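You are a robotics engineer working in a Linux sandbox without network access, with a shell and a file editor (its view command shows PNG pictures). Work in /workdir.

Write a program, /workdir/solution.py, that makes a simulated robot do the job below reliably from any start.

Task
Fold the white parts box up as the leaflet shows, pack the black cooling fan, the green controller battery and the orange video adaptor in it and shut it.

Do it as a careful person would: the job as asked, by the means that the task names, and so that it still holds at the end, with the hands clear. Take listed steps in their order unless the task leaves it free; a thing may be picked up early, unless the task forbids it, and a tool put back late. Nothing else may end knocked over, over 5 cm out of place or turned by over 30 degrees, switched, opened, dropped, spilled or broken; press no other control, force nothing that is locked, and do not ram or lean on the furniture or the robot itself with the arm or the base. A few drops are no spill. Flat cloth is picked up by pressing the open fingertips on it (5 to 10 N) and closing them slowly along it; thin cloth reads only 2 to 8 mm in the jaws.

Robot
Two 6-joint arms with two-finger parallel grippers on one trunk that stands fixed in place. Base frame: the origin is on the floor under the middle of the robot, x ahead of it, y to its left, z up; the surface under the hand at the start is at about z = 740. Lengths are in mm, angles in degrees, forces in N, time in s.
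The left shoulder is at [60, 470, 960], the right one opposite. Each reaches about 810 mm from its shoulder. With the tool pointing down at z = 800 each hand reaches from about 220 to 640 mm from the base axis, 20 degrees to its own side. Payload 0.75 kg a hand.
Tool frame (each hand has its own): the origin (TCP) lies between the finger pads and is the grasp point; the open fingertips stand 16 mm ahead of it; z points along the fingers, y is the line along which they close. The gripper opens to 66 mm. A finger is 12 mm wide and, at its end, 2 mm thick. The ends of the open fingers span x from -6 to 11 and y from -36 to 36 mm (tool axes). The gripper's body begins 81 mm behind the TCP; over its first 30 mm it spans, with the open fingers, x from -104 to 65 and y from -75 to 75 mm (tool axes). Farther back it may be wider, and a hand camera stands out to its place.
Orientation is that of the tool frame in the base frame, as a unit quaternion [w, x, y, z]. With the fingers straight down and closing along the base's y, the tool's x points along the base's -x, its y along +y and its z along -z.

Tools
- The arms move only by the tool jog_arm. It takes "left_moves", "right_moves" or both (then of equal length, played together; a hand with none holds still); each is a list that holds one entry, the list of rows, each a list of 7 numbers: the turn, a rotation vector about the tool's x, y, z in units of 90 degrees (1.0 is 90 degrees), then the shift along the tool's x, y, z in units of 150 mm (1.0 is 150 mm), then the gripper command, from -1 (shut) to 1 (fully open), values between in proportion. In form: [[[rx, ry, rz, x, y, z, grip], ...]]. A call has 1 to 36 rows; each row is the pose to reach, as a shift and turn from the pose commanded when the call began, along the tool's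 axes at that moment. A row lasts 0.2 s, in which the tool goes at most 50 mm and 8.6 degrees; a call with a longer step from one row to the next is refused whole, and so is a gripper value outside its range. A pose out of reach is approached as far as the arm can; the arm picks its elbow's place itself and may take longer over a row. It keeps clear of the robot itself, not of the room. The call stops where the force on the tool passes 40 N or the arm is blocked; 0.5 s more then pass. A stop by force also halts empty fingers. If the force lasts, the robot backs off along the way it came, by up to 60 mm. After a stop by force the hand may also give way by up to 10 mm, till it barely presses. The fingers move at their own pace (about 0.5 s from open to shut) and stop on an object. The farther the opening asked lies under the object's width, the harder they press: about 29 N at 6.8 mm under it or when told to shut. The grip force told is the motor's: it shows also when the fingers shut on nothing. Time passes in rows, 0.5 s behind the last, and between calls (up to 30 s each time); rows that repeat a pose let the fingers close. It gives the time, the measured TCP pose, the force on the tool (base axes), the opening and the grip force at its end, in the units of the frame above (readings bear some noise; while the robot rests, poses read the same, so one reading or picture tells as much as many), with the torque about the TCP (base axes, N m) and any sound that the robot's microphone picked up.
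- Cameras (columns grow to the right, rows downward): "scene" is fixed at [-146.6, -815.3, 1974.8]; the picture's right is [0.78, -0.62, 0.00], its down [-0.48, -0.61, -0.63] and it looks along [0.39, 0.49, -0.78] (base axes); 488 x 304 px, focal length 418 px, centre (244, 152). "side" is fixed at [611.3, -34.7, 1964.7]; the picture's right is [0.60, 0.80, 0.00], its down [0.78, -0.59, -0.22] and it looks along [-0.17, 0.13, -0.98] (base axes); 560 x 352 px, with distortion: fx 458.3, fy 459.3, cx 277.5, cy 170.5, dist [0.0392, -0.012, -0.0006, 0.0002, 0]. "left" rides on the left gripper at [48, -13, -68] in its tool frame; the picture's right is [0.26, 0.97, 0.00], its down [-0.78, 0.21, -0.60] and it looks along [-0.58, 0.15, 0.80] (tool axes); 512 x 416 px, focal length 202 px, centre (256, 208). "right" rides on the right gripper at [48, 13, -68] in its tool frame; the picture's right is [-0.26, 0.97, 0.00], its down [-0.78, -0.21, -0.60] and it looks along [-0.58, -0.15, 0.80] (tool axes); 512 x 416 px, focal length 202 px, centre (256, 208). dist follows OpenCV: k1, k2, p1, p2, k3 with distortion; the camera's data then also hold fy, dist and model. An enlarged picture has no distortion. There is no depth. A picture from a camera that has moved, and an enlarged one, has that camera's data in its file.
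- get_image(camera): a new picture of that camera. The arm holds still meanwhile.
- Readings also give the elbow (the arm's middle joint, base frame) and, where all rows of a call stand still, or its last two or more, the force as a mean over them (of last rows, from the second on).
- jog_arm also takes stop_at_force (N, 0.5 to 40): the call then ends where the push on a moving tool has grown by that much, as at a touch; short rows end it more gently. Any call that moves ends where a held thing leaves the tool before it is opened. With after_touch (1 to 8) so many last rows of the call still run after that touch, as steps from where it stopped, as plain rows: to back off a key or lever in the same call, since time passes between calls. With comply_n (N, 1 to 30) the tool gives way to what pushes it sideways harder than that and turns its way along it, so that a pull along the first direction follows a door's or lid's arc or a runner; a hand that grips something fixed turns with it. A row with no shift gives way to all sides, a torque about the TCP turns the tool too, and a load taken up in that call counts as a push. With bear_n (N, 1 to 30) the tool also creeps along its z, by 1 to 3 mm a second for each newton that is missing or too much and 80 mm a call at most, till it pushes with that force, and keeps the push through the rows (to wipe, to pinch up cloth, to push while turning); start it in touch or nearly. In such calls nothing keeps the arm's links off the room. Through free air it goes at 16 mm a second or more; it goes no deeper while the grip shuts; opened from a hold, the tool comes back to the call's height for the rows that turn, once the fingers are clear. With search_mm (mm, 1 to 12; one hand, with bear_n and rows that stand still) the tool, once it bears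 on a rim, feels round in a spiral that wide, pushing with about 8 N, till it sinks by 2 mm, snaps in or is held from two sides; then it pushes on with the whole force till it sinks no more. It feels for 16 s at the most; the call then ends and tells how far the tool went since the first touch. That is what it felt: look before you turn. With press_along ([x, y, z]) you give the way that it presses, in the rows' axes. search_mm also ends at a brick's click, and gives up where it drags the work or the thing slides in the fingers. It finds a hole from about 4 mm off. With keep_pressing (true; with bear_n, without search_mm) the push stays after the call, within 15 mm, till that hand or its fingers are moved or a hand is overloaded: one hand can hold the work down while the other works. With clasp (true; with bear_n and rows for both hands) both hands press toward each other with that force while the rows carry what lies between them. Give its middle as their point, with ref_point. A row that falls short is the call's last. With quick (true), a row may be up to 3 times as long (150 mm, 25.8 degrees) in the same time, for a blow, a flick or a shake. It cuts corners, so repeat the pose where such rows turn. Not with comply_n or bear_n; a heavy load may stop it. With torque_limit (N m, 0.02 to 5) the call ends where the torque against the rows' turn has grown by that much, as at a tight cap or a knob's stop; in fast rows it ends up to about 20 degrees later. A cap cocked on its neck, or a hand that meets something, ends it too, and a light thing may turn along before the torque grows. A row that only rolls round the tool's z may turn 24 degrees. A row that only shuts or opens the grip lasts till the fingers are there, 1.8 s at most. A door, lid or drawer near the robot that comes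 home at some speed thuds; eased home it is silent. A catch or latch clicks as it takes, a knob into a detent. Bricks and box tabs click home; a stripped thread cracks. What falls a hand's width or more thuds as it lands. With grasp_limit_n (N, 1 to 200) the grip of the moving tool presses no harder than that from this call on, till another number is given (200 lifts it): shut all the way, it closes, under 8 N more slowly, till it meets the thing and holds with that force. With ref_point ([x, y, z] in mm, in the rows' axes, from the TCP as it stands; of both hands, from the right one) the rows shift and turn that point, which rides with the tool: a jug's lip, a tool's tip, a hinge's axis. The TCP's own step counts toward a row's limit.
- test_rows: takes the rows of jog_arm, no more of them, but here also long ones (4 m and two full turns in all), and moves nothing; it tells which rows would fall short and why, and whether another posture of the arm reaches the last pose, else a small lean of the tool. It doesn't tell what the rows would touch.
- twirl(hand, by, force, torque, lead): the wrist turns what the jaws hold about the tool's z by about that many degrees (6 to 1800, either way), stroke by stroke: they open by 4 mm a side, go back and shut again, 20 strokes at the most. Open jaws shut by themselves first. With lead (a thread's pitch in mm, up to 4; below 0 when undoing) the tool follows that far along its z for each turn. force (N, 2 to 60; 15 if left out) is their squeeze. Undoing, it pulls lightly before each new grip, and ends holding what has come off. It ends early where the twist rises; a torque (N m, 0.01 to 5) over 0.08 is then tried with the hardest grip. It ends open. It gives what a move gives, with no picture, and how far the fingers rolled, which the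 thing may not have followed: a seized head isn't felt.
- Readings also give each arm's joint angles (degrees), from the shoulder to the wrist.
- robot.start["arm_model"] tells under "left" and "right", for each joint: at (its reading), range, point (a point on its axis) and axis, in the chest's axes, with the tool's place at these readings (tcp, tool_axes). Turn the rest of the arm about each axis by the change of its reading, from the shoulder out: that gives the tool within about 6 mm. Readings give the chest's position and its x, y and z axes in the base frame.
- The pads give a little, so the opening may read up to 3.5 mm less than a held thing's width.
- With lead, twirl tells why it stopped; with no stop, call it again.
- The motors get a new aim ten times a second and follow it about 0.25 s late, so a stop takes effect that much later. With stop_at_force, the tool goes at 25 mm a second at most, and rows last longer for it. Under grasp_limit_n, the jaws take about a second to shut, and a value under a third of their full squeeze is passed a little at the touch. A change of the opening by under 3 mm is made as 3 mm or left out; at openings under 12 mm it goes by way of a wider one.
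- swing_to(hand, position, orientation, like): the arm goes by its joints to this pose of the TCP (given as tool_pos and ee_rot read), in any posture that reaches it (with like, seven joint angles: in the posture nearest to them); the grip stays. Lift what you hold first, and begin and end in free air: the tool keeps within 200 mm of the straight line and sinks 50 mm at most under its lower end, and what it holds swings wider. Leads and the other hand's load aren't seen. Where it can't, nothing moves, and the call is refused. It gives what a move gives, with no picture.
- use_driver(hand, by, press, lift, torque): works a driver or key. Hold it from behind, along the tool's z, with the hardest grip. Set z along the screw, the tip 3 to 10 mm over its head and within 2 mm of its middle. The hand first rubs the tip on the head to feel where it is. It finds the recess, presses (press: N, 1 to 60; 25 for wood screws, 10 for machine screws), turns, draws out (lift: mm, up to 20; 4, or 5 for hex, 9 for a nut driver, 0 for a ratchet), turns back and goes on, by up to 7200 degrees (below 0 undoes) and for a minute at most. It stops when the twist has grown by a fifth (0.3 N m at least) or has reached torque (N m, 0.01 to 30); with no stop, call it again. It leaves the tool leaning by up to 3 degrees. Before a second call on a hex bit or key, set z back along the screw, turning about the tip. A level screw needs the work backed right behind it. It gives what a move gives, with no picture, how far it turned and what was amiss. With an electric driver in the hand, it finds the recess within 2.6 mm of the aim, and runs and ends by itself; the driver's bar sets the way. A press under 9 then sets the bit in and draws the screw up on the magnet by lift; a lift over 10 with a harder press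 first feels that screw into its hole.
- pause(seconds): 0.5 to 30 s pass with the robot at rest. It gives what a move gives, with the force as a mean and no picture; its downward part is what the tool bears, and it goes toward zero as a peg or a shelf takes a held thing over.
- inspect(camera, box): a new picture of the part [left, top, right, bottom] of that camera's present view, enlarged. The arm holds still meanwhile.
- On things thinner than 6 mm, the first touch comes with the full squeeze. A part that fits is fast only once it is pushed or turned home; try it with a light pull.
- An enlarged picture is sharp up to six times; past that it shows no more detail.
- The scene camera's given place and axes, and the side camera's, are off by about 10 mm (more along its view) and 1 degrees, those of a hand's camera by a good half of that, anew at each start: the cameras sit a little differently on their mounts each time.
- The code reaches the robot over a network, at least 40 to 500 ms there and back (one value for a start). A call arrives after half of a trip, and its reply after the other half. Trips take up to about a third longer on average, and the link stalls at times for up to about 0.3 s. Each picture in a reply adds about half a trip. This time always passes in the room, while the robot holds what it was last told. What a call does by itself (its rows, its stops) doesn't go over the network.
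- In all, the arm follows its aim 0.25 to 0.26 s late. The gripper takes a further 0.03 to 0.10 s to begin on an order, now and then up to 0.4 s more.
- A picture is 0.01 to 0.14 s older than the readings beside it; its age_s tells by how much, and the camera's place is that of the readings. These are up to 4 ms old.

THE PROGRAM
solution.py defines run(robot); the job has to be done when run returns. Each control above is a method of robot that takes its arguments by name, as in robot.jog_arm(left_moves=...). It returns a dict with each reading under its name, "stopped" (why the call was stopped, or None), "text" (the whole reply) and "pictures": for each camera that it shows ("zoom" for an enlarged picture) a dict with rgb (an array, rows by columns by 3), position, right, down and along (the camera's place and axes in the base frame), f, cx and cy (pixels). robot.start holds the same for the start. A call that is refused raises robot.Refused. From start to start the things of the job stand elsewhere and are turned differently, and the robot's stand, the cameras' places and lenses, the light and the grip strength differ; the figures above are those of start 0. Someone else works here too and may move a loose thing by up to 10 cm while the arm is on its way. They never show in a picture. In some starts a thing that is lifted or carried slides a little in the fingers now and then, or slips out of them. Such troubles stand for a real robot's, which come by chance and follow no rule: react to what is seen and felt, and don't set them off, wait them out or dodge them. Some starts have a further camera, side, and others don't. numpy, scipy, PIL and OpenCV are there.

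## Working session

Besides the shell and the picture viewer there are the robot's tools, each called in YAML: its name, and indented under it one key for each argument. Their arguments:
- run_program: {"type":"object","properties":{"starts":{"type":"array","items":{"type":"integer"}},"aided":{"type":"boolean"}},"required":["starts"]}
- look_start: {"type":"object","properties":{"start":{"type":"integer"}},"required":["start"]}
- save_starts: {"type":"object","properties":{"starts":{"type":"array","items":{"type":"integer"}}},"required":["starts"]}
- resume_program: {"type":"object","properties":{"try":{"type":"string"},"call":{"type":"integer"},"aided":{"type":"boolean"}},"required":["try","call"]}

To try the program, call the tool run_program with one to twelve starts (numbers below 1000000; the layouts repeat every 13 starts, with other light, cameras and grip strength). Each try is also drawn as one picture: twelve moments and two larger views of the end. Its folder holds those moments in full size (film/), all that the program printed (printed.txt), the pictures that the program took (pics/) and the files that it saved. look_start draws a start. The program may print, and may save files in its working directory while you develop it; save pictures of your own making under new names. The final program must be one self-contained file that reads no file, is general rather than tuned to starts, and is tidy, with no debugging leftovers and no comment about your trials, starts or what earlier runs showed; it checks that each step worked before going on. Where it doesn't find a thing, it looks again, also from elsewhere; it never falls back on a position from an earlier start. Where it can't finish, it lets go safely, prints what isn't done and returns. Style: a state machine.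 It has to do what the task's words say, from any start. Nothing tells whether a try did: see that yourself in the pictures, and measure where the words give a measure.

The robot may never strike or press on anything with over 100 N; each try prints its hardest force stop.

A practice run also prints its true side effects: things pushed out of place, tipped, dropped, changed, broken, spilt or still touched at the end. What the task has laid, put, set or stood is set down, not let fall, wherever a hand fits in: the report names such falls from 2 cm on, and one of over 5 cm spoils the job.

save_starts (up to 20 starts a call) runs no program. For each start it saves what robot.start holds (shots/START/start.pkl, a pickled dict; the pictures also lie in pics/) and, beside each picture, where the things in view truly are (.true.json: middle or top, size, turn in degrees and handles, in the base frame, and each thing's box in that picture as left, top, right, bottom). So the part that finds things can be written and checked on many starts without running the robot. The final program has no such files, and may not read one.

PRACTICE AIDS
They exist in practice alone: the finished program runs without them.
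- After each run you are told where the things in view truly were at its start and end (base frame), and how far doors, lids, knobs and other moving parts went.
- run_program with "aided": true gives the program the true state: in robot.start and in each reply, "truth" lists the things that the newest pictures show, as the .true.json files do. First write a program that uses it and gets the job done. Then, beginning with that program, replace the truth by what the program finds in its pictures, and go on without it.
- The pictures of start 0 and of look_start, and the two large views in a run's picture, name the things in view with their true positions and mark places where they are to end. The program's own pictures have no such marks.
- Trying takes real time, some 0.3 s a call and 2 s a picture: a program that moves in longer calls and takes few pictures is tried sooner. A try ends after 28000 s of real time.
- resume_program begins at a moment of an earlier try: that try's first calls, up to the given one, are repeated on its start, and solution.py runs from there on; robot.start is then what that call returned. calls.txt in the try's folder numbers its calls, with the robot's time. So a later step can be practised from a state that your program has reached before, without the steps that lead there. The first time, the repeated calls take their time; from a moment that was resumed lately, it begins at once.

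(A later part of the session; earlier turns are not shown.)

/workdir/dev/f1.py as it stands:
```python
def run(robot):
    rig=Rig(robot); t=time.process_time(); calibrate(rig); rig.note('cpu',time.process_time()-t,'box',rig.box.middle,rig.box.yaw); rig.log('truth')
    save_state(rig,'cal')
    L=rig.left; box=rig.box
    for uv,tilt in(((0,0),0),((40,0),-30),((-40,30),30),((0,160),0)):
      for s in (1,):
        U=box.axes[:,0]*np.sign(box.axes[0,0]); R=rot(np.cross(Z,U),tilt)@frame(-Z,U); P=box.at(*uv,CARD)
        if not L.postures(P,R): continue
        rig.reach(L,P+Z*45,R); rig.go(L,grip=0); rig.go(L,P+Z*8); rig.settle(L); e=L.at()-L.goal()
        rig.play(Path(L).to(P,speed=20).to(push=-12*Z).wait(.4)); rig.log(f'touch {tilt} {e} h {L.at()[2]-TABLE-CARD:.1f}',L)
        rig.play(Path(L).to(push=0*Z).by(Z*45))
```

```bash
cd /workdir; ls; wc -l src/* dev/f1.py; cat dev/mk.sh; cat src/a_geom.py src/b_box.py
```

```text
__pycache__
dev
pics
runs
shots
solution.py
src
start0
tmp
  124 src/a_geom.py
  132 src/b_box.py
  153 src/c_vision.py
  259 src/d_arm.py
  125 src/e_calib.py
   36 src/x_dev.py
   11 dev/f1.py
  840 total
#!/bin/bash
cd /workdir; cat src/[a-x]_*.py "$@" > solution.py; python3 -m py_compile solution.py
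import copy

import cv2
import numpy as np
from scipy.ndimage import map_coordinates
from scipy.optimize import least_squares
from scipy.spatial.transform import Rotation

# ---------------------------------------------------------------- geometry (mm, degrees, N)

X, Y, Z = np.eye(3)
TABLE = 740.0


def vec(*values):
    return np.array(values, float)


def unit(v):
    v = np.asarray(v, float)
    return v / np.linalg.norm(v, axis=-1, keepdims=True)


def sin(angle):
    return np.sin(np.radians(angle))


def cos(angle):
    return np.cos(np.radians(angle))


def wrap(angle, period=360.0):
    return (angle + period / 2) % period - period / 2


def rot(axis, angle):
    x, y, z = unit(axis)
    k = np.array([[0, -z, y], [z, 0, -x], [-y, x, 0]])
    return np.eye(3) + sin(angle) * k + (1 - cos(angle)) * (k @ k)


def rotvec(R):
    return np.degrees(Rotation.from_matrix(R).as_rotvec())


def from_rotvec(v):
    return Rotation.from_rotvec(np.radians(v)).as_matrix()


def from_quat(q):
    return Rotation.from_quat([q[1], q[2], q[3], q[0]]).as_matrix()


def to_quat(R):
    return np.roll(Rotation.from_matrix(R).as_quat(), 1).tolist()


def orthonormal(M):
    u, _, vt = np.linalg.svd(M)
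    return u @ vt


def frame(z, y):
    """The axes of a tool whose fingers point along z and close along y."""
    z = unit(z)
    y = unit(y - z * np.dot(y, z))
    return np.column_stack([np.cross(y, z), y, z])


class Failed(Exception):
    """A step did not work."""


class Chain:
    """Kinematics of one arm, from the robot's own model of it."""
    JOINTS = [0, 1, 3, 4, 5, 6]

    def __init__(self, model, chest):
        self.zero = np.array(model['at'], float)[self.JOINTS]
        self.range = np.array(model['range'], float)[self.JOINTS]
        self.points = np.array(model['point'])[self.JOINTS] + chest
        self.axes = unit(model['axis'])[self.JOINTS]
        self.tcp = np.array(model['tcp']) + chest
        self.tool = orthonormal(np.array(model['tool_axes']).T)

    def corrected(self, error):
        """The arm as it truly is. error: joint offsets, shift and turn of the base, shift and turn of the tool."""
        new, turn, shoulder = copy.copy(self), from_rotvec(error[9:12]), self.points[1]
        new.zero = self.zero - error[:6]
        new.points = (self.points - shoulder) @ turn.T + shoulder + error[6:9]
        new.axes = self.axes @ turn.T
        new.tcp = turn @ (self.tcp + self.tool @ error[12:15] - shoulder) + shoulder + error[6:9]
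        new.tool = turn @ self.tool @ from_rotvec(error[15:18])
        return new

    def links(self, q):
        """The tool's pose, and the place and axis of each joint."""
        R, t, points, axes = np.eye(3), np.zeros(3), [], []
        for point, axis, angle in zip(self.points, self.axes, q - self.zero):
            points.append(R @ point + t)
            axes.append(R @ axis)
            turn = rot(axis, angle)
            t, R = t + R @ (point - turn @ point), R @ turn
        return R @ self.tcp + t, R @ self.tool, np.array(points), np.array(axes)

    def pose(self, q):
        return self.links(q)[:2]

    def solve(self, p, R, q):
        """The joint angles near q for a pose, and by how much they miss it."""
        q = np.array(q, float)
        for _ in range(40):
            here, axes_here, points, axes = self.links(q)
            miss = np.r_[p - here, 3 * rotvec(R @ axes_here.T)]
            if np.abs(miss).max() < 0.01:
                break
            J = np.vstack([np.radians(np.cross(axes, here - points).T), 3 * axes.T])
            step = np.linalg.solve(J.T @ J + 1e-3 * np.eye(6), J.T @ miss)
            q += step * min(1, 15 / np.abs(step).max())
        return q, np.abs(miss).max()

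    def margin(self, q):
        return np.minimum(q - self.range[:, 0], self.range[:, 1] - q).min()


# ---------------------------------------------------------------- the box

CARD = 2.8


def mirrored(outline):
    return [(-u, v) for u, v in reversed(outline)]


def symmetric(outline):
    return outline + mirrored(outline)


SIDE = [(86.5, -73.2), (131, -73.2), (131, 73.2), (86.5, 73.2)]
FRONT_EAR = [(89, -73.2), (89, -131.3), (119, -131.3), (129, -113), (129, -73.2)]
BACK_EAR = [(129, 73.2), (129, 106.5), (118, 125.6), (89, 125.6), (89, 73.2)]
WING = [(81.7, 129), (91, 133.5), (100, 142), (110, 155), (118.8, 169), (118.8, 244), (81.7, 257.3)]
SLOT = [(29.7, -72.5), (29.7, -67.5), (66.5, -67.5), (66.5, -72.5)]

# The flat blank in the floor's axes (u across, v toward the lid).
# name: the panel it hangs on, the middle of the crease, the way from there onto it, the outline
PANELS = {
    'floor': (None, (0, 0), (0, 1), symmetric([(86.5, -76.6), (86.5, 76.6)])),
    'side+': ('floor', (86.5, 0), (1, 0), SIDE),
    'side-': ('floor', (-86.5, 0), (-1, 0), mirrored(SIDE)),
    'front ear+': ('side+', (109, -73.2), (0, -1), FRONT_EAR),
    'front ear-': ('side-', (-109, -73.2), (0, -1), mirrored(FRONT_EAR)),
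    'back ear+': ('side+', (109, 73.2), (0, 1), BACK_EAR),
    'back ear-': ('side-', (-109, 73.2), (0, 1), mirrored(BACK_EAR)),
    'front': ('floor', (0, -76.6), (0, -1), symmetric([(86.5, -121.7), (86.5, -76.6)])),
    'top': ('front', (0, -121.7), (0, -1), symmetric([(83.5, -128.4), (83.5, -121.7)])),
    'inner': ('top', (0, -128.4), (0, -1),
              symmetric([(31, -171), (31.5, -174), (64, -174), (64.5, -171), (80.4, -171), (83.5, -128.4)])),
    'back': ('floor', (0, 76.6), (0, 1), symmetric([(86, 76.6), (86, 121.7)])),
    'lid': ('back', (0, 121.7), (0, 1), symmetric([(81.7, 121.7), (81.7, 264.8)])),
    'wing+': ('lid', (81.7, 203), (1, 0), WING),
    'wing-': ('lid', (-81.7, 203), (-1, 0), mirrored(WING)),
    'flap': ('lid', (0, 264.8), (0, 1), symmetric([(77, 264.8), (65.5, 301.3)])),
}


def ancestry(name):
    return [name] + ancestry(PANELS[name][0]) if name else []


def outline_samples(name, step=4.0):
    """Points along a panel's outline: place, outward normal, and whether the card is cut there."""
    shapes = [np.float32(panel[3]) for panel in PANELS.values()]
    _, crease, way, outline = PANELS[name]
    rows = []
    for loop in [outline] + ([SLOT, mirrored(SLOT)] if name == 'floor' else []):
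        for a, b in zip(np.array(loop, float), np.roll(loop, -1, axis=0)):
            normal, count = unit(b - a)[::-1] * (1, -1), int(np.linalg.norm(b - a) // step)
            for point in a + (b - a) * (np.arange(count)[:, None] + 0.5) / count:
                beyond = tuple(map(float, point + normal / 2))
                cut = loop is not outline or not any(cv2.pointPolygonTest(s, beyond, False) > 0 for s in shapes)
                if cut or abs(np.dot(point - crease, way)) < 0.1:
                    rows.append([*point, CARD / 2, *normal, 0, cut])
    rows = np.array(rows)
    return rows[:, :3], rows[:, 3:6], rows[:, 6] > 0


SAMPLES = {name: outline_samples(name) for name in PANELS}


class Box:
    """Where the box lies and how far each crease is folded."""

    def __init__(self, x, y, yaw):
        self.middle, self.yaw = vec(x, y, TABLE), yaw
        self.angle = {name: 0.0 for name in PANELS}

    @property
    def axes(self):
        return rot(Z, self.yaw)

    def at(self, u, v, height=0.0):
        return self.middle + self.axes @ (u, v, height)

    def local(self, point):
        return (point - self.middle) @ self.axes

    def placed(self, x, y, yaw):
        new = Box(x, y, yaw)
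        new.angle = dict(self.angle)
        return new

    def frames(self):
        """For each panel, the turn and shift that take its flat coordinates into the room."""
        frames = {'floor': (self.axes, self.middle)}
        for name, (parent, crease, way, _) in list(PANELS.items())[1:]:
            turn, pivot = rot(np.cross((*way, 0), Z), self.angle[name]), vec(*crease, CARD / 2)
            R, t = frames[parent]
            frames[name] = R @ turn, R @ (pivot - turn @ pivot) + t
        return frames

    def spheres(self):
        """The box's outlines as spheres, to keep clear of."""
        points = np.vstack([SAMPLES[name][0][::4] @ R.T + t for name, (R, t) in self.frames().items()])
        return np.c_[points, np.full(len(points), 6.0)]

    def hides(self, eye, points):
        """Which of the points the card hides from the eye."""
        hidden = np.zeros(len(points), bool)
        for name, (R, t) in self.frames().items():
            start, ends = (eye - t) @ R - Z * CARD / 2, (points - t) @ R - Z * CARD / 2
            behind = ends[:, 2] * np.sign(start[2]) < -0.6 * CARD
            hits = start[:2] + (ends[behind] - start)[:, :2] * (start[2] / (start[2] - ends[behind, 2:]))
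            hull = cv2.convexHull(np.float32(PANELS[name][3]))[:, 0]
            normals = unit(np.roll(hull, -1, axis=0) - hull)[:, ::-1] * (1, -1)
            hidden[behind] |= (hits @ normals.T - (hull * normals).sum(1)).max(1) < 1.5
        return hidden

    def edges(self, eye):
        """The edges that show from the eye: points, tangents, the way to the darker side, whether that way is
        certain, and the panel of each."""
        parts = []
        for name, (R, t) in self.frames().items():
            points, normals, cut = SAMPLES[name]
            points, normals = points @ R.T + t, normals @ R.T
            face = R[:, 2] * np.sign(R[:, 2] @ (eye - points[0]))
            rim_shows = cut & (((eye - points) * normals).sum(1) > 0)
            on_table = cut & (points[:, 2] < TABLE + 2 * CARD) & (abs(face[2]) > 0.98)
            darker = np.where(rim_shows[:, None], normals - face, normals)
            keep = cut | (abs(self.angle[name]) > 35)
            columns = points + face * CARD / 2, np.cross(face, normals), darker, rim_shows | on_table
            parts.append([column[keep] for column in (*columns, np.full(len(cut), name, object))])
        columns = [np.concatenate(column) for column in zip(*parts)]
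        shown = ~self.hides(eye, columns[0])
        return [column[shown] for column in columns]
```

```bash
cd /workdir; cat src/c_vision.py src/d_arm.py
```

```text
# ---------------------------------------------------------------- vision

class View:
    """A picture, with the place and the axes (right, down, along) of its camera."""

    def __init__(self, picture, place=None, axes=None):
        self.rgb, self.focal = picture['rgb'], picture['f']
        self.centre = vec(picture['cx'], picture['cy']) - 0.5
        told = np.column_stack([picture['right'], picture['down'], picture['along']])
        self.place = np.array(picture['position'], float) if place is None else place
        self.axes = orthonormal(told) if axes is None else axes
        grey = cv2.GaussianBlur(self.rgb.astype(np.float32).mean(2), (0, 0), 0.7)
        self.grey = grey / np.percentile(grey, 88)
        dark = cv2.morphologyEx(np.uint8(self.grey < 0.38), cv2.MORPH_OPEN, np.ones((7, 7), np.uint8))
        self.usable = cv2.erode(1 - dark, np.ones((7, 7), np.uint8), borderValue=0)

    def project(self, points):
        seen = (points - self.place) @ self.axes
        return seen[..., :2] / np.maximum(seen[..., 2:], 1.0) * self.focal + self.centre

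    def ray_to(self, pixels, height):
        """Where the rays through these pixels reach that height."""
        rays = np.concatenate([(pixels - self.centre) / self.focal, np.ones_like(pixels[..., :1])], -1) @ self.axes.T
        return self.place + rays * (height - self.place[2]) / np.minimum(rays[..., 2:], -1e-3)

    def sample(self, image, pixels, order=1):
        return map_coordinates(image, [pixels[..., 1], pixels[..., 0]], order=order)

    def normals(self, points, tangents, darker):
        """The edges' pixels, and their normals in the picture, toward the darker side."""
        pixels = self.project(points)
        normals = unit(self.project(points + tangents * 0.3) - pixels + 1e-9)[:, ::-1] * (1, -1)
        side = ((self.project(points + darker * 0.3) - pixels) * normals).sum(1)
        return pixels, normals * np.where(side < 0, -1, 1)[:, None]

    def steps(self, pixels, normals, certain, reach, masked=True, least=0.02):
        """How far along its normal the picture's edge lies from each pixel (nan if there is none)."""
        offsets = np.arange(-reach - 0.75, reach + 0.76, 0.25)
        line = pixels[:, None] + normals[:, None] * offsets[:, None]
        grey = self.sample(self.grey, line)
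        drop = grey[:, :-4] - grey[:, 4:]
        drop = np.where(certain[:, None], drop, np.abs(drop))
        if masked:
            drop *= self.sample(self.usable, line[:, 2:-2], 0)
        before, here, after = drop[:, :-2], drop[:, 1:-1], drop[:, 2:]
        peaks = (here >= before) & (here > after) & (here > least)
        score = peaks * np.minimum(here, 4 * least) * np.exp(-(offsets[3:-3] / reach) ** 2)
        best = score.argmax(1)
        return np.where(score.max(1) > 0, offsets[3:-3][best], np.nan)

    def leverage(self, points, normals):
        """By how many pixels along its normal each point moves for a millimetre in the room."""
        seen = (points - self.place) @ self.axes
        depth = np.maximum(seen[:, 2:], 1.0)
        return np.c_[normals, -(normals * seen[:, :2] / depth).sum(1)] * self.focal / depth @ self.axes.T

    def move(self, shift, turn):
        self.place, self.axes = self.place + shift, from_rotvec(turn) @ self.axes


def twist_columns(points, leverage, pivot):
    """Pixels moved for a shift (mm) and for a turn about the pivot (degrees)."""
    return np.c_[leverage, np.radians(np.cross(points - pivot, leverage))]


def robust_step(J, offsets, reach, prior, moved):
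    """One Gauss-Newton step that ignores stray edges and keeps the total near zero by the prior's information."""
    found = ~np.isnan(offsets)
    J, offsets, step = J[found], offsets[found], np.zeros(len(moved))
    noise = max(0.7, reach / 3)
    for _ in range(4):
        weight = 1 / (noise ** 2 + (offsets - J @ step) ** 2) ** 2 * noise ** 2
        information = J.T @ (J * weight[:, None])
        step = np.linalg.solve(information + prior, J.T @ (weight * offsets) - prior @ moved)
    return step, information


def search_box(view, box, shift, turn, step, count=1):
    """The best places for the box within that shift and turn of where it is thought to be."""
    scale = view.focal / np.linalg.norm(box.middle - view.place)
    slope = np.dstack([cv2.Sobel(view.grey, cv2.CV_32F, *d, scale=1 / 8) for d in ((1, 0), (0, 1))])
    slope *= view.usable[..., None] / (np.linalg.norm(slope, axis=2, keepdims=True) + 0.03)
    slope = np.pad(cv2.GaussianBlur(slope, (0, 0), max(1.0, 0.6 * step * scale)), ((1, 1), (1, 1), (0, 0)))
    steps, turns = np.arange(-(shift // step), shift // step + 1) * step, step / 3
    shifts = np.stack(np.meshgrid(steps, steps, [0.0]), -1).reshape(-1, 3)
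    found = []
    for yaw in box.yaw + np.arange(-(turn // turns), turn // turns + 1) * turns:
        points, tangents, darker, certain, _ = box.placed(*box.middle[:2], yaw).edges(view.place)
        use = np.flatnonzero(certain)[::1 + int(step // 4)]
        normals = view.normals(points[use], tangents[use], darker[use])[1]
        pixels = np.clip(view.project(points[use] + shifts[:, None]) + 1.5, 0, vec(*slope.shape[1::-1]) - 1)
        score = -np.einsum('spk,pk->s', slope[pixels[..., 1].astype(int), pixels[..., 0].astype(int)], normals)
        found.append((score.max(), *(box.middle + shifts[score.argmax()])[:2], yaw))
    return [box.placed(*place) for _, *place in sorted(found, reverse=True)[:count]]


def measure_edges(view, box, reach):
    """The box's edges in the picture: points, leverage, distance to the true edge, and panels."""
    points, tangents, darker, certain, names = box.edges(view.place)
    pixels, normals = view.normals(points, tangents, darker)
    use = view.sample(view.usable, pixels, 0) > 0
    offsets = view.steps(pixels[use], normals[use], certain[use], reach)
    return points[use], view.leverage(points[use], normals[use]), offsets, names[use]


def fit_camera(view, box, reaches):
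    """Moves the view's camera till the box fits its picture. Gives the number of edge points that fit,
    their share, and the information that they hold."""
    prior, moved = np.diag(1 / vec(40, 40, 40, 8, 8, 8) ** 2), np.zeros(6)
    for reach in reaches:
        points, leverage, offsets, _ = measure_edges(view, box, reach)
        step, information = robust_step(-twist_columns(points, leverage, view.place), offsets, reach, prior, moved)
        view.move(step[:3], step[3:])
        moved += step
    fitting = np.sum(np.abs(offsets) < 0.8)
    return fitting, fitting / max(len(offsets), 1), information


def finger_outline(opening):
    """The outline of the fingertips as the hand's camera sees it, in the tool's axes."""
    rows = []
    for side in (-1, 1):
        inside = vec(0, side * (opening / 2 + 2), 6)
        for start, way, lengths in (((7.0, 0.3, 16), (0.213, 0.414, -1), np.arange(2, 30, 1.5)),
                                    ((-3.2, 0, 16), (-0.324, 0.081, -1), np.arange(2, 30, 1.5)),
                                    ((-3.2, 0, 16), (1, 0, 0), np.linspace(1.5, 8.7, 6))):
            for length in lengths:
                point = (np.add(start, np.multiply(way, length)) + Y * opening / 2) * (1, side, 1)
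                rows.append([*point, *np.multiply(way, (1, side, 1)), *(inside - point)])
    return np.hsplit(np.array(rows), 3)


def fit_mount(shots, place, axes):
    """Where a hand's camera sits on the tool, from pictures of the fingers, and the share of their outline that
    fits. shots: (picture, opening)."""
    prior, fits = np.diag(1 / vec(9, 6, 9, 0.4, 0.4, 0.4) ** 2), []
    for depth in (0, -12, 12):
        views = [(View(picture, place + depth * axes[:, 2], axes), finger_outline(w)) for picture, w in shots]
        moved = np.r_[depth * axes[:, 2], 0, 0, 0]
        for reach in (16, 16, 12, 8, 5, 3, 2, 2):
            rows, offsets = [], []
            for view, (points, tangents, darker) in views:
                pixels, normals = view.normals(points, tangents, darker)
                offsets.append(view.steps(pixels, normals, np.ones(len(points), bool), reach, False, 0.1))
                rows.append(-twist_columns(points, view.leverage(points, normals), view.place))
            step = robust_step(np.vstack(rows), np.concatenate(offsets), reach, prior, moved)[0]
            moved += step
            for view, _ in views:
                view.move(step[:3], step[3:])
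        fits.append((view.place, view.axes, np.mean(np.abs(np.concatenate(offsets)) < 0.8)))
    return max(fits, key=lambda fit: fit[2])


# ---------------------------------------------------------------- the arms

TIP = vec(2, 0, 16)                                 # between the fingertips, in the tool's axes
OPEN = 66.0
STIFFNESS = vec(65, 265, 255, 85, 150, 30)          # of each joint, N m per radian
SAG = vec(0, 0.137, 0.11, 0.6, 0.3, 0)              # degrees per N m of the arm's weight
FRICTION = vec(0.09, 0.29, 0.24, 0.18, 0.22, 0.2)   # degrees, without load
STAND_FRONT, STAND_TOP = 185.0, 835.0


def hand_spheres(side, opening):
    """The hand as spheres (x, y, z, radius) in the tool's axes: the fingers first."""
    spheres = [(x, k * (opening / 2 + y), z, r) for k in (-1, 1)
               for x, y, z, r in ((2, 1, 12, 4), (2, 4, 2, 6), (1, 8, -12, 9), (0, 14, -30, 13), (-3, 21, -55, 19))]
    spheres += [(x, y, -103, 22) for x in (-12, 8) for y in (-55, -28, 0, 28, 55)]
    spheres += [(-50, 0, -120, 20), (-80, 0, -108, 28), (53, -13 * side, -75, 16), (35, -8 * side, -98, 10),
                (0, 0, -140, 30), (0, 0, -175, 30)]
    return np.array(spheres, float)


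def gap(a, b):
    return (np.linalg.norm(a[:, None, :3] - b[:, :3], axis=2) - a[:, None, 3] - b[:, 3]).min()


class Arm:
    """One arm: what it reads, where it truly is, and what it has been told."""

    def __init__(self, name, start):
        self.name, self.side = name, 1 if name == 'left' else -1
        self.chain = self.true = Chain(start['arm_model'][name], np.array(start['chest position']))
        self.read(start)
        view = View(start['pictures'][name])
        self.mount = (view.place - self.reading[0]) @ self.reading[1], self.reading[1].T @ view.axes
        self.sightings, self.error = [], np.zeros(18)
        self.grip, self.heading, self.trim = float(np.clip(self.opening, 0, OPEN)), np.zeros(6), np.zeros(6)
        self.stay()

    def read(self, reply):
        self.reading = np.array(reply[self.name + '_tool_pos']), from_quat(reply[self.name + '_ee_rot'])
        self.q = self.chain.solve(*self.reading, np.array(reply[self.name + '_joint angles'])[Chain.JOINTS])[0]
        self.force = np.array(reply[self.name + '_force'])
        self.opening, self.squeeze = reply[self.name + '_opening'], reply[self.name + '_grasp_force']

    def stay(self):
        """Takes the measured pose as the commanded one."""
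        self.command, self.goal_q, self.push = self.reading, self.q.copy(), np.zeros(3)

    def at(self, point=TIP):
        p, R = self.true.pose(self.q)
        return p + R @ point

    @property
    def axes(self):
        return self.true.pose(self.q)[1]

    def goal(self, point=TIP):
        p, R = self.true.pose(self.goal_q)
        return p + R @ point

    @property
    def goal_axes(self):
        return self.true.pose(self.goal_q)[1]

    def camera(self, q, chain=None):
        p, R = (chain or self.true).pose(q)
        return p + R @ self.mount[0], R @ self.mount[1]

    def spheres(self, q, opening=OPEN):
        p, R, joints, _ = self.true.links(q)
        hand = hand_spheres(self.side, opening)
        links = [(*(joints[a] + (joints[b] - joints[a]) * t), r)
                 for a, b, r in ((1, 2, 38), (2, 4, 33)) for t in np.linspace(0.2, 1, 8)]
        return np.vstack([np.c_[hand[:, :3] @ R.T + p, hand[:, 3]], links])

    def postures(self, tip, R):
        """The joint angles that reach this pose with room to spare, the nearest first."""
        found = []
        toward = tip - self.true.points[1]
        for roll in (-120, 0, 120):
            seed = vec(np.degrees(np.arctan2(toward[1], toward[0])), 10, 80, 0, 60, roll)
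            q, miss = self.true.solve(tip - R @ TIP, R, seed)
            q[[3, 5]] = wrap(q[[3, 5]])
            if q[4] < 0:
                q[3:] = wrap(q[3] + 180), -q[4], wrap(q[5] + 180)
            if miss < 0.1 and self.true.margin(q) > 2.5 and all(np.abs(q - other).max() > 1 for other in found):
                found.append(q)
        return sorted(found, key=lambda q: np.abs(q - self.goal_q).sum())

    def aim(self, q, push):
        """The joint command that brings the soft arm to q and makes it push with that force."""
        self.heading = np.clip(self.heading + (q - self.goal_q) / 0.08, -1, 1)
        self.goal_q, self.push = q, push
        p, R, joints, axes = self.true.links(q)

        def levers(point):
            return np.cross(axes, point - joints) / 1000

        weight = 9.81 * (0.69 * levers(joints[2])[:, 2] * (np.arange(6) < 2)
                         + 0.58 * levers(joints[4])[:, 2] * (np.arange(6) < 4) + 0.8 * levers(p - 110 * R[:, 2])[:, 2])
        give = np.degrees(levers(p + R @ TIP) / STIFFNESS[:, None])
        load = SAG * weight + give @ push
        rub = (FRICTION + 0.5 * np.abs(load)) * self.heading
        if np.any(push):
            wrench = np.c_[give, np.degrees(axes / STIFFNESS[:, None]) * 0.1]
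            felt = np.linalg.solve(wrench.T @ wrench + 1e-5 * np.eye(6), wrench.T @ rub)[:3]
            rub -= give @ unit(push) * (felt @ unit(push)) * min(1.0, np.linalg.norm(push) / 25) ** 4
        return q + load + rub + self.trim


class Path:
    """Rows of a fifth of a second for one arm, from its present goal on."""

    def __init__(self, arm):
        self.arm, self.rows = arm, []
        self.q, self.grip, self.push = arm.goal_q, arm.grip, arm.push

    def to(self, place=None, axes=None, grip=None, push=None, point=TIP, speed=120, turn=30, rows=1):
        """Takes that point of the tool straight to the place, while the tool turns to the axes."""
        p, R = self.arm.true.pose(self.q)
        start, first_grip, first_push = p + R @ point, self.grip, self.push
        shift = np.zeros(3) if place is None else place - start
        spin = np.zeros(3) if axes is None else rotvec(R.T @ axes)
        self.grip = first_grip if grip is None else float(np.clip(grip, 0, OPEN))
        self.push = first_push if push is None else np.asarray(push, float)
        count = max(rows, int(np.ceil(max(np.linalg.norm(shift) / speed, np.linalg.norm(spin) / turn,
                                          np.linalg.norm(self.push - first_push) / 40) * 5 - 1e-3)))
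        for share in np.arange(1, count + 1) / count:
            now = R @ from_rotvec(spin * share)
            self.q, miss = self.arm.true.solve(start + shift * share - now @ point, now, self.q)
            if miss > 1 or self.arm.true.margin(self.q) < 0.5:
                raise Failed(f'the {self.arm.name} arm cannot reach {np.round(start + shift * share)}')
            self.rows.append((self.q, first_grip + (self.grip - first_grip) * share,
                              first_push + (self.push - first_push) * share))
        return self

    def by(self, shift, **options):
        p, R = self.arm.true.pose(self.q)
        return self.to(p + R @ TIP + shift, **options)

    def wait(self, seconds):
        return self.to(rows=int(round(seconds * 5)))


class Rig:
    """Both arms and the cameras."""

    def __init__(self, robot):
        self.robot, self.box = robot, None
        self.left, self.right = self.arms = Arm('left', robot.start), Arm('right', robot.start)

    def other(self, arm):
        return self.right if arm is self.left else self.left

    def call(self, tool, **arguments):
        try:
            reply = getattr(self.robot, tool)(**arguments)
        except self.robot.Refused as refusal:
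            raise Failed(f'{tool} was refused: {refusal}')
        if 'left_tool_pos' in reply:
            for arm in self.arms:
                arm.read(reply)
        return reply

    def play(self, *paths, **options):
        """Plays the paths together; the shorter one waits at its end."""
        count = max(len(path.rows) for path in paths)
        for first in range(0, count, 36):
            moves = {}
            for path in paths:
                arm, rows = path.arm, []
                p0, R0 = arm.command
                for index in range(first, min(first + 36, count)):
                    q, arm.grip, push = path.rows[min(index, len(path.rows) - 1)]
                    p, R = arm.chain.pose(arm.aim(q, push))
                    spin = rotvec(arm.command[1].T @ R)
                    R = arm.command[1] @ from_rotvec(spin * min(1, 8.5 / (np.linalg.norm(spin) + 1e-9)))
                    arm.command = p, R
                    rows.append([*(rotvec(R0.T @ R) / 90).tolist(), *((p - p0) @ R0 / 150).tolist(), arm.grip / 33 - 1])
                moves[arm.name + '_moves'] = [rows]
            stopped = self.call('jog_arm', **moves, **options)['stopped']
            if stopped:
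                for path in paths:
                    path.arm.stay()
                raise Failed(stopped)

    def go(self, arm, place=None, axes=None, **options):
        self.play(Path(arm).to(place, axes, **options))

    def settle(self, arm):
        """Takes out what is left between the goal and the reading."""
        for _ in range(2):
            if np.linalg.norm(arm.goal() - arm.at()) < 0.7 and np.abs(arm.goal_q - arm.q).max() < 0.2:
                break
            arm.trim = np.clip(arm.trim + arm.goal_q - arm.q, -0.8, 0.8)
            self.go(arm)

    def pause(self, seconds):
        self.call('pause', seconds=seconds)

    def picture(self, camera):
        return self.call('get_image', camera=camera)['pictures'][camera]

    def view(self, arm):
        picture = self.picture(arm.name)
        return View(picture, *arm.camera(arm.q))

    def clearance(self, arm, q, things=None):
        """How far the arm keeps from the table's things, the stand, the leaflet and the other arm."""
        spheres, other = arm.spheres(q, arm.grip), self.other(arm)
        hand = spheres[:-16]
        x, z, r = hand[:, 0], hand[:, 2], hand[:, 3]
        gaps = [(z - r).min() - TABLE - 18,
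                (np.hypot(np.maximum(x - STAND_FRONT, 0), np.maximum(z - STAND_TOP, 0)) - r).min(),
                (self.far_limit + 0.35 * (z - TABLE) - x - r).min(),
                gap(spheres, other.spheres(other.goal_q, other.grip)) - 15]
        return min(gaps + ([] if things is None else [gap(hand, things)]))

    far_limit = 620.0

    def swing(self, arm, q):
        arm.trim = np.zeros(6)
        command = arm.aim(q, np.zeros(3))
        p, R = arm.chain.pose(command)
        stopped = self.call('swing_to', hand=arm.name, position=p.tolist(), orientation=to_quat(R),
                            like=np.insert(command, 2, 0).tolist())['stopped']
        arm.command = p, R
        if stopped:
            arm.stay()
            raise Failed(stopped)

    def travel(self, arm, q):
        """Goes through free air to these joint angles, by way of higher poses where the direct way is not clear."""
        things = None if self.box is None else self.box.spheres()
        need = min(15, self.clearance(arm, arm.goal_q, things) - 2, self.clearance(arm, q, things) - 2)

        def raised(start, lift):
            p, R = arm.true.pose(start)
            toward = unit((arm.true.points[1] - p) * (1, 1, 0)) if p[0] > 400 else np.zeros(3)
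            return arm.true.solve(p + lift * (Z + toward / 3), R, start)[0]

        for up, down in ((0, 0), (70, 0), (0, 70), (70, 70), (150, 70), (70, 150), (150, 150), (230, 230)):
            route = [arm.goal_q] + [raised(arm.goal_q, up)] * bool(up) + [raised(q, down)] * bool(down) + [q]
            if all(arm.true.margin(b) > 1 and self.clearance(arm, a + (b - a) * share, things) >= need
                   for a, b in zip(route, route[1:]) for share in np.linspace(0, 1, 2 + int(np.abs(b - a).max() / 5))):
                for stop in route[1:]:
                    self.swing(arm, stop)
                return
        raise Failed(f'the {arm.name} arm has no clear way')

    def reach(self, arm, tip, axes):
        postures = arm.postures(tip, axes)
        if not postures:
            raise Failed(f'the {arm.name} arm cannot reach {np.round(tip)}')
        self.travel(arm, postures[0])

    def park(self, arm):
        self.reach(arm, vec(290, 500 * arm.side, TABLE + 270), frame(-Z, Y))
```

```bash
cd /workdir; cat src/e_calib.py src/x_dev.py dev/f1.py; cat tmp/l.sh tmp/v.py tmp/mont.py
```

```text
# ---------------------------------------------------------------- calibration on the flat blank

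ERROR_SPREAD = np.r_[np.full(6, 4.0), np.full(3, 6.0), np.full(3, 0.7), np.full(3, 1.5), np.full(3, 0.4)]
VIEWS_PER_ARM = 10


def find_blank(rig):
    """The flat blank as the scene camera shows it, and that camera's picture."""
    picture = rig.picture('scene')
    view = View(picture)
    box = search_box(view, search_box(view, Box(440, 120, 0), 360, 180, 15)[0], 15, 6, 4)[0]
    count, share, _ = fit_camera(view, box, (3, 2, 2))
    if count < 250 or share < 0.75:
        raise Failed('the flat box does not show in the scene camera')
    return box, picture


def calibrate_mount(rig, arm):
    shots = []
    for grip in (OPEN / 2, OPEN):
        rig.play(Path(arm).to(grip=grip).wait(0.6))
        shots.append((rig.picture(arm.name), arm.opening))
    place, axes, share = fit_mount(shots, *arm.mount)
    if share < 0.7:
        raise Failed(f'the {arm.name} camera does not show its fingers clearly')
    arm.mount = place, axes


def survey_postures(rig, arm, usable, random):
    """Postures, as unlike each other as may be, from which the hand's camera sees much of the blank."""
    view, box, found = copy.copy(usable), rig.box, []
    points = box.edges(box.at(0, 0, 1000))[0]
    for _ in range(4000):
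        axes = frame(vec(*random.uniform(-0.9, 0.9, 2), -1), rot(Z, random.uniform(0, 360)) @ X)
        along = axes @ arm.mount[1][:, 2]
        if along[2] > -0.6:
            continue
        view.axes = axes @ arm.mount[1]
        view.place = box.at(*random.uniform(-170, 170, 2) + (0, 65)) + along / along[2] * random.uniform(170, 320)
        seen = np.mean(view.sample(view.usable, view.project(points), 0))
        tool = view.place - axes @ arm.mount[0]
        if seen < 0.55 or np.linalg.norm(tool - 175 * axes[:, 2] - arm.true.points[1]) > 600:
            continue
        for q in arm.postures(tool + axes @ TIP, axes)[:1]:
            if q[4] > 12 and abs(q[3]) < 100 and arm.true.margin(q) > 6 and rig.clearance(arm, q) > 45:
                found.append((seen - along[2], q))
        if len(found) >= 70:
            break
    chosen = [max(found, key=lambda entry: entry[0])[1]] if found else []
    while len(chosen) < min(len(found), VIEWS_PER_ARM + 4):
        chosen.append(max((q for _, q in found), key=lambda q: min(
            np.linalg.norm((q - other) * (1, 1.5, 1, 0.7, 1, 0.3)) for other in chosen)))
    return chosen


def sight_blank(view, box, roughly):
    """The camera's pose in the blank's axes and its weight in the fit, or None if the blank is not recognised."""
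    fits = []
    for guess in search_box(view, box, *((110, 14, 10, 4) if roughly else (30, 4, 6, 2))):
        trial = copy.copy(view)
        trial.place, trial.axes = box.at(*guess.local(view.place)), box.axes @ guess.axes.T @ view.axes
        fits.append((*fit_camera(trial, box, (12, 12, 9, 7, 5, 3, 2, 2)), trial))
    count, share, information, view = max(fits, key=lambda fit: fit[0])
    if count < 120 or share < 0.75:
        return None
    turn = np.kron(np.eye(2), box.axes)
    spread = np.linalg.inv(turn.T @ information @ turn + 1e-6 * np.eye(6)) + np.diag(vec(.3, .3, .3, .08, .08, .08) ** 2)
    return box.local(view.place), box.axes.T @ view.axes, np.linalg.cholesky(np.linalg.inv(spread)).T


def fit_arms(rig, rough):
    """Finds both arms' errors and the blank's place from all sightings; gives each sighting's misfit."""
    def misfits(x):
        box, rows = Box(*x[:3]), []
        for arm, error in zip(rig.arms, x[3:].reshape(2, -1)):
            chain = arm.chain.corrected(error)
            for q, place, axes, weight in arm.sightings:
                here, axes_here = arm.camera(q, chain)
                rows.append(weight @ np.r_[box.local(here) - place, rotvec(box.axes.T @ axes_here @ axes.T)])
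        return np.array(rows)

    expected = np.r_[rough.middle[:2], rough.yaw, np.zeros(36)]
    spread = np.r_[30, 30, 2, ERROR_SPREAD, ERROR_SPREAD]

    def residuals(x):
        rows = misfits(x)
        return np.r_[(rows / (1 + (rows ** 2).mean(1, keepdims=True) / 9) ** 0.25).ravel(), (x - expected) / spread]

    start = np.r_[rig.box.middle[:2], rig.box.yaw, rig.left.error, rig.right.error]
    x = least_squares(residuals, start, x_scale=spread, method='lm', max_nfev=240, ftol=1e-3).x
    rig.box = Box(*x[:3])
    for arm, error in zip(rig.arms, x[3:].reshape(2, -1)):
        arm.error, arm.true = error, arm.chain.corrected(error)
    return np.sqrt((misfits(x) ** 2).mean(1))


def calibrate(rig):
    """Learns where the hands truly are, by looking at the flat blank from many sides."""
    for arm in reversed(rig.arms):
        rig.park(arm)
    rough, scene = find_blank(rig)
    rig.box, random = rough, np.random.default_rng(0)
    for arm in reversed(rig.arms):
        arm.sightings = []
        for index, q in enumerate(survey_postures(rig, arm, rig.view(arm), random)):
            rig.travel(arm, q)
            if index == 0:
                calibrate_mount(rig, arm)
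            sighting = sight_blank(rig.view(arm), rig.box, len(arm.sightings) < 4)
            if sighting:
                arm.sightings.append((arm.q, *sighting))
                if len(arm.sightings) in (1, 2, 4, 6):
                    fit_arms(rig, rough)
            if len(arm.sightings) == VIEWS_PER_ARM:
                break
        if len(arm.sightings) < 6:
            raise Failed(f'the {arm.name} camera has too few views of the box')
        if arm is rig.right:
            rig.park(arm)
    misfit = fit_arms(rig, rough)
    rig.note('misfit', misfit, rig.left.error, rig.right.error)
    if np.median(misfit) > 2.5:
        raise Failed('the views of the box do not agree')


import pickle, time, os
np.set_printoptions(precision=1, suppress=True, linewidth=250)
TRUE={'side+':'right side','side-':'left side','front ear+':'right front ear','front ear-':'left front ear','back ear+':'right back ear','back ear-':'left back ear','front':'front wall','top':'wall top','inner':'inner wall','back':'back wall','lid':'lid','wing+':'right lid wing','wing-':'left lid wing','flap':'lid flap'}
_call=Rig.call
def _dev_call(rig, tool, **k):
    r=_call(rig, tool, **k)
    if not hasattr(rig,'truth'): rig.truth={}; rig.fresh=set(); rig.calls=0
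    rig.calls+=1; rig.t=r.get('time_s',getattr(rig,'t',0)); rig.fresh=set()
    for t in r.get('truth',[]):
        n=t['name'].replace('white parts box ',''); rig.truth[n]=t; rig.fresh.add(n)
    for l in r['text'].split('\n'):
        if 'sound' in l or 'heard' in l or 'click' in l or 'thud' in l or 'short' in l or 'stopped in' in l: _write('   !! '+l[:200])
    return r
Rig.call=_dev_call
def _write(m): open('log.txt','a').write(m+'\n')
def _note(rig,*a): _write(f"{getattr(rig,'t',0):.0f}s "+' '.join(f'{x:.1f}' if isinstance(x,float) else str(x) for x in a))
Rig.note=_note
def _log(rig,tag,arm=None):
    b=rig.truth.get('white parts box',{}); ang={k:round(rig.truth[v]['now']) for k,v in TRUE.items() if v in rig.fresh and abs(rig.truth[v]['now'])>1.5}
    last=getattr(rig,'shown',{}); ch={k:v for k,v in ang.items() if abs(last.get(k,0)-v)>1}; rig.shown={**last,**ch}
    m=f"#{rig.calls} {tag}: {[int(v) for v in b.get('centre',[0,0,0])]} {b.get('yaw',0):.0f}"+(f" t{b['tilt']}" if b.get('tilt') else '')+' '+' '.join(f'{k}={v}' for k,v in ch.items())
    if arm: m+=f" | {arm.name[0]} e{arm.at()-arm.goal()} F{np.round(arm.force).astype(int)} w{arm.opening} g{arm.squeeze}"
    rig.note(m)
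Rig.log=_log
def save_state(rig,name):
    rig.robot,robot=None,rig.robot; pickle.dump(rig.__dict__|dict(left=rig.left.__dict__,right=rig.right.__dict__,arms=None,box=rig.box.__dict__) if False else _plain(rig),open(name+'.pkl','wb')); rig.robot=robot; rig.note('saved',name,'after call',rig.calls)
def _plain(o):
    if isinstance(o,(Rig,Arm,Chain,Box)) or type(o).__name__ in ('Item',): return ('obj',type(o).__name__,{k:_plain(v) for k,v in o.__dict__.items() if k not in('arms','scene')})
    return o
def _rich(o):
    if isinstance(o,tuple) and len(o)==3 and isinstance(o[0],str) and o[0]=='obj':
        n=object.__new__(globals()[o[1]]); n.__dict__.update({k:_rich(v) for k,v in o[2].items()}); return n
    return o
def load_state(robot,path):
    rig=_rich(pickle.load(open(path,'rb'))); rig.robot=robot; rig.arms=rig.left,rig.right; return rig
def run(robot):
    rig=Rig(robot); t=time.process_time(); calibrate(rig); rig.note('cpu',time.process_time()-t,'box',rig.box.middle,rig.box.yaw); rig.log('truth')
    save_state(rig,'cal')
    L=rig.left; box=rig.box
    for uv,tilt in(((0,0),0),((40,0),-30),((-40,30),30),((0,160),0)):
      for s in (1,):
        U=box.axes[:,0]*np.sign(box.axes[0,0]); R=rot(np.cross(Z,U),tilt)@frame(-Z,U); P=box.at(*uv,CARD)
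        if not L.postures(P,R): continue
        rig.reach(L,P+Z*45,R); rig.go(L,grip=0); rig.go(L,P+Z*8); rig.settle(L); e=L.at()-L.goal()
        rig.play(Path(L).to(P,speed=20).to(push=-12*Z).wait(.4)); rig.log(f'touch {tilt} {e} h {L.at()[2]-TABLE-CARD:.1f}',L)
        rig.play(Path(L).to(push=0*Z).by(Z*45))
#!/bin/bash
# l.sh [grep pattern] : logs of the newest run (all its starts)
cd /workdir; n=${N:-$(ls runs | tail -1 | cut -d_ -f1)}; for d in runs/${n}_start${S:-*}; do echo "== $d"; grep -E -- "${1:-.}" $d/log.txt | tail -${T:-200} | sed -e 's/  */ /g; s/\[ /[/g' | cut -c1-${W:-260}; tail -3 $d/printed.txt | cut -c1-300; done
import sys,pickle,time,json,glob
for f in('a_geom','b_box','c_vision'): exec(open(f'/workdir/src/{f}.py').read())
np.set_printoptions(precision=2,suppress=True,linewidth=200)
TRUE={'floor':'','side+':' right side','side-':' left side','front ear+':' right front ear','front ear-':' left front ear','back ear+':' right back ear','back ear-':' left back ear','front':' front wall','top':' wall top','inner':' inner wall','back':' back wall','lid':' lid','wing+':' right lid wing','wing-':' left lid wing','flap':' lid flap'}
def draw(view,box,k=2):
    im=cv2.resize(view.rgb,None,fx=k,fy=k); P,T,D,c,n=box.edges(view.place)
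    for q,cc in zip((view.project(P)+.5)*k,c):
        if abs(q).max()<5000: cv2.circle(im,(int(q[0]),int(q[1])),1,(255,0,0) if cc else (0,0,255),-1)
    return im
import sys,os
from PIL import Image, ImageDraw
out=sys.argv[1]; cols=int(sys.argv[2]); fs=sys.argv[3:]
ims=[Image.open(f).convert('RGB') for f in fs]
w=int(os.environ.get('W',380))
ims=[i.resize((w,int(i.height*w/i.width)),Image.LANCZOS) for i in ims]
rows=[ims[i:i+cols] for i in range(0,len(ims),cols)]
M=Image.new('RGB',(w*cols,sum(max(i.height for i in r) for r in rows))); y=0;k=0
for r in rows:
    for j,i in enumerate(r):
        ImageDraw.Draw(i).text((3,3),fs[k].split('/')[-1][:-4],fill='red'); M.paste(i,(w*j,y)); k+=1
    y+=max(i.height for i in r)
M.save(out)
```

```bash
cd /workdir; N=025 tmp/l.sh; ls runs/025_start3/pics runs/025_start12/pics | head -60; cat runs/025_start0/calls.txt | tail -5 | cut -c1-400
```

```text
== runs/025_start0
  File "solution.py", line 568, in call
    raise Failed(f'{tool} was refused: {refusal}')
<run_path>.Failed: swing_to was refused: it found no way there; nothing moved
== runs/025_start12
  File "solution.py", line 694, in calibrate_mount
    raise Failed(f'the {arm.name} camera does not show its fingers clearly')
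<run_path>.Failed: the left camera does not show its fingers clearly
== runs/025_start2
91s misfit [0.4 1. 2.2 0.6 0.8 0.6 0.7 0.6 0.4 1. 0.6 0.2 0.6 0.6 0.4 0.5 0.9 0.5 0.5 0.3] [-0.5 -0.8 0.2 1.1 -1.2 1.1 0. 1.2 -0.1 -0.2 0.8 0. 1.4 -0.2 0.8 -0.2 -0. -0. ] [0. -0.1 -0. 0.5 -1.8 0.5 -0.2 -0.1 0.5 0. 0.3 0. 1.2 0.1 1.1 0.4 0.1 0. ]
91s cpu 20.7 box [542. 211.5 740. ] 177.5
91s #54 truth: [539, 210, 741] 177 
91s saved cal after call 54
100s #60 touch 0 [-0.8 -0.1 -1.3] h -0.9: [539, 210, 741] 177 | l e[-1.2 0.7 -0.9] F[4 -2 12] w0.0 g22.5
108s #67 touch -30 [0.4 -0.2 -0.4] h -0.2: [538, 210, 741] 177 | l e[1.8 -0.5 -0.2] F[-3 0 13] w0.0 g22.9
solution.py:21: RuntimeWarning: invalid value encountered in divide
  return v / np.linalg.norm(v, axis=-1, keepdims=True)
== runs/025_start3
  File "solution.py", line 694, in calibrate_mount
    raise Failed(f'the {arm.name} camera does not show its fingers clearly')
<run_path>.Failed: the right camera does not show its fingers clearly
runs/025_start12/pics:
000_left.json
000_left.png
000_right.json
000_right.png
000_scene.json
000_scene.png
000_side.json
000_side.png
003_scene.json
003_scene.png
004_right.json
004_right.png
008_right.json
008_right.png
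011_right.json
011_right.png
012_right.json
012_right.png
015_right.json
015_right.png
017_right.json
017_right.png
020_right.json
020_right.png
022_right.json
022_right.png
025_right.json
025_right.png
028_right.json
028_right.png
030_right.json
030_right.png
033_right.json
033_right.png
035_right.json
035_right.png
038_right.json
038_right.png
040_left.json
040_left.png
044_left.json
044_left.png
047_left.json
047_left.png

runs/025_start3/pics:
000_left.json
000_left.png
000_right.json
000_right.png
000_scene.json
000_scene.png
000_side.json
000_side.png
003_scene.json
003_scene.png
004_right.json
004_right.png
008_right.json
36 53.3 s jog_arm
37 53.3 s get_image
38 55.0 s jog_arm
39 55.0 s get_image
40 55.2 s get_imagegrep: runs/025_start0/log.txt: No such file or directory
grep: runs/025_start12/log.txt: No such file or directory
grep: runs/025_start3/log.txt: No such file or directory
```

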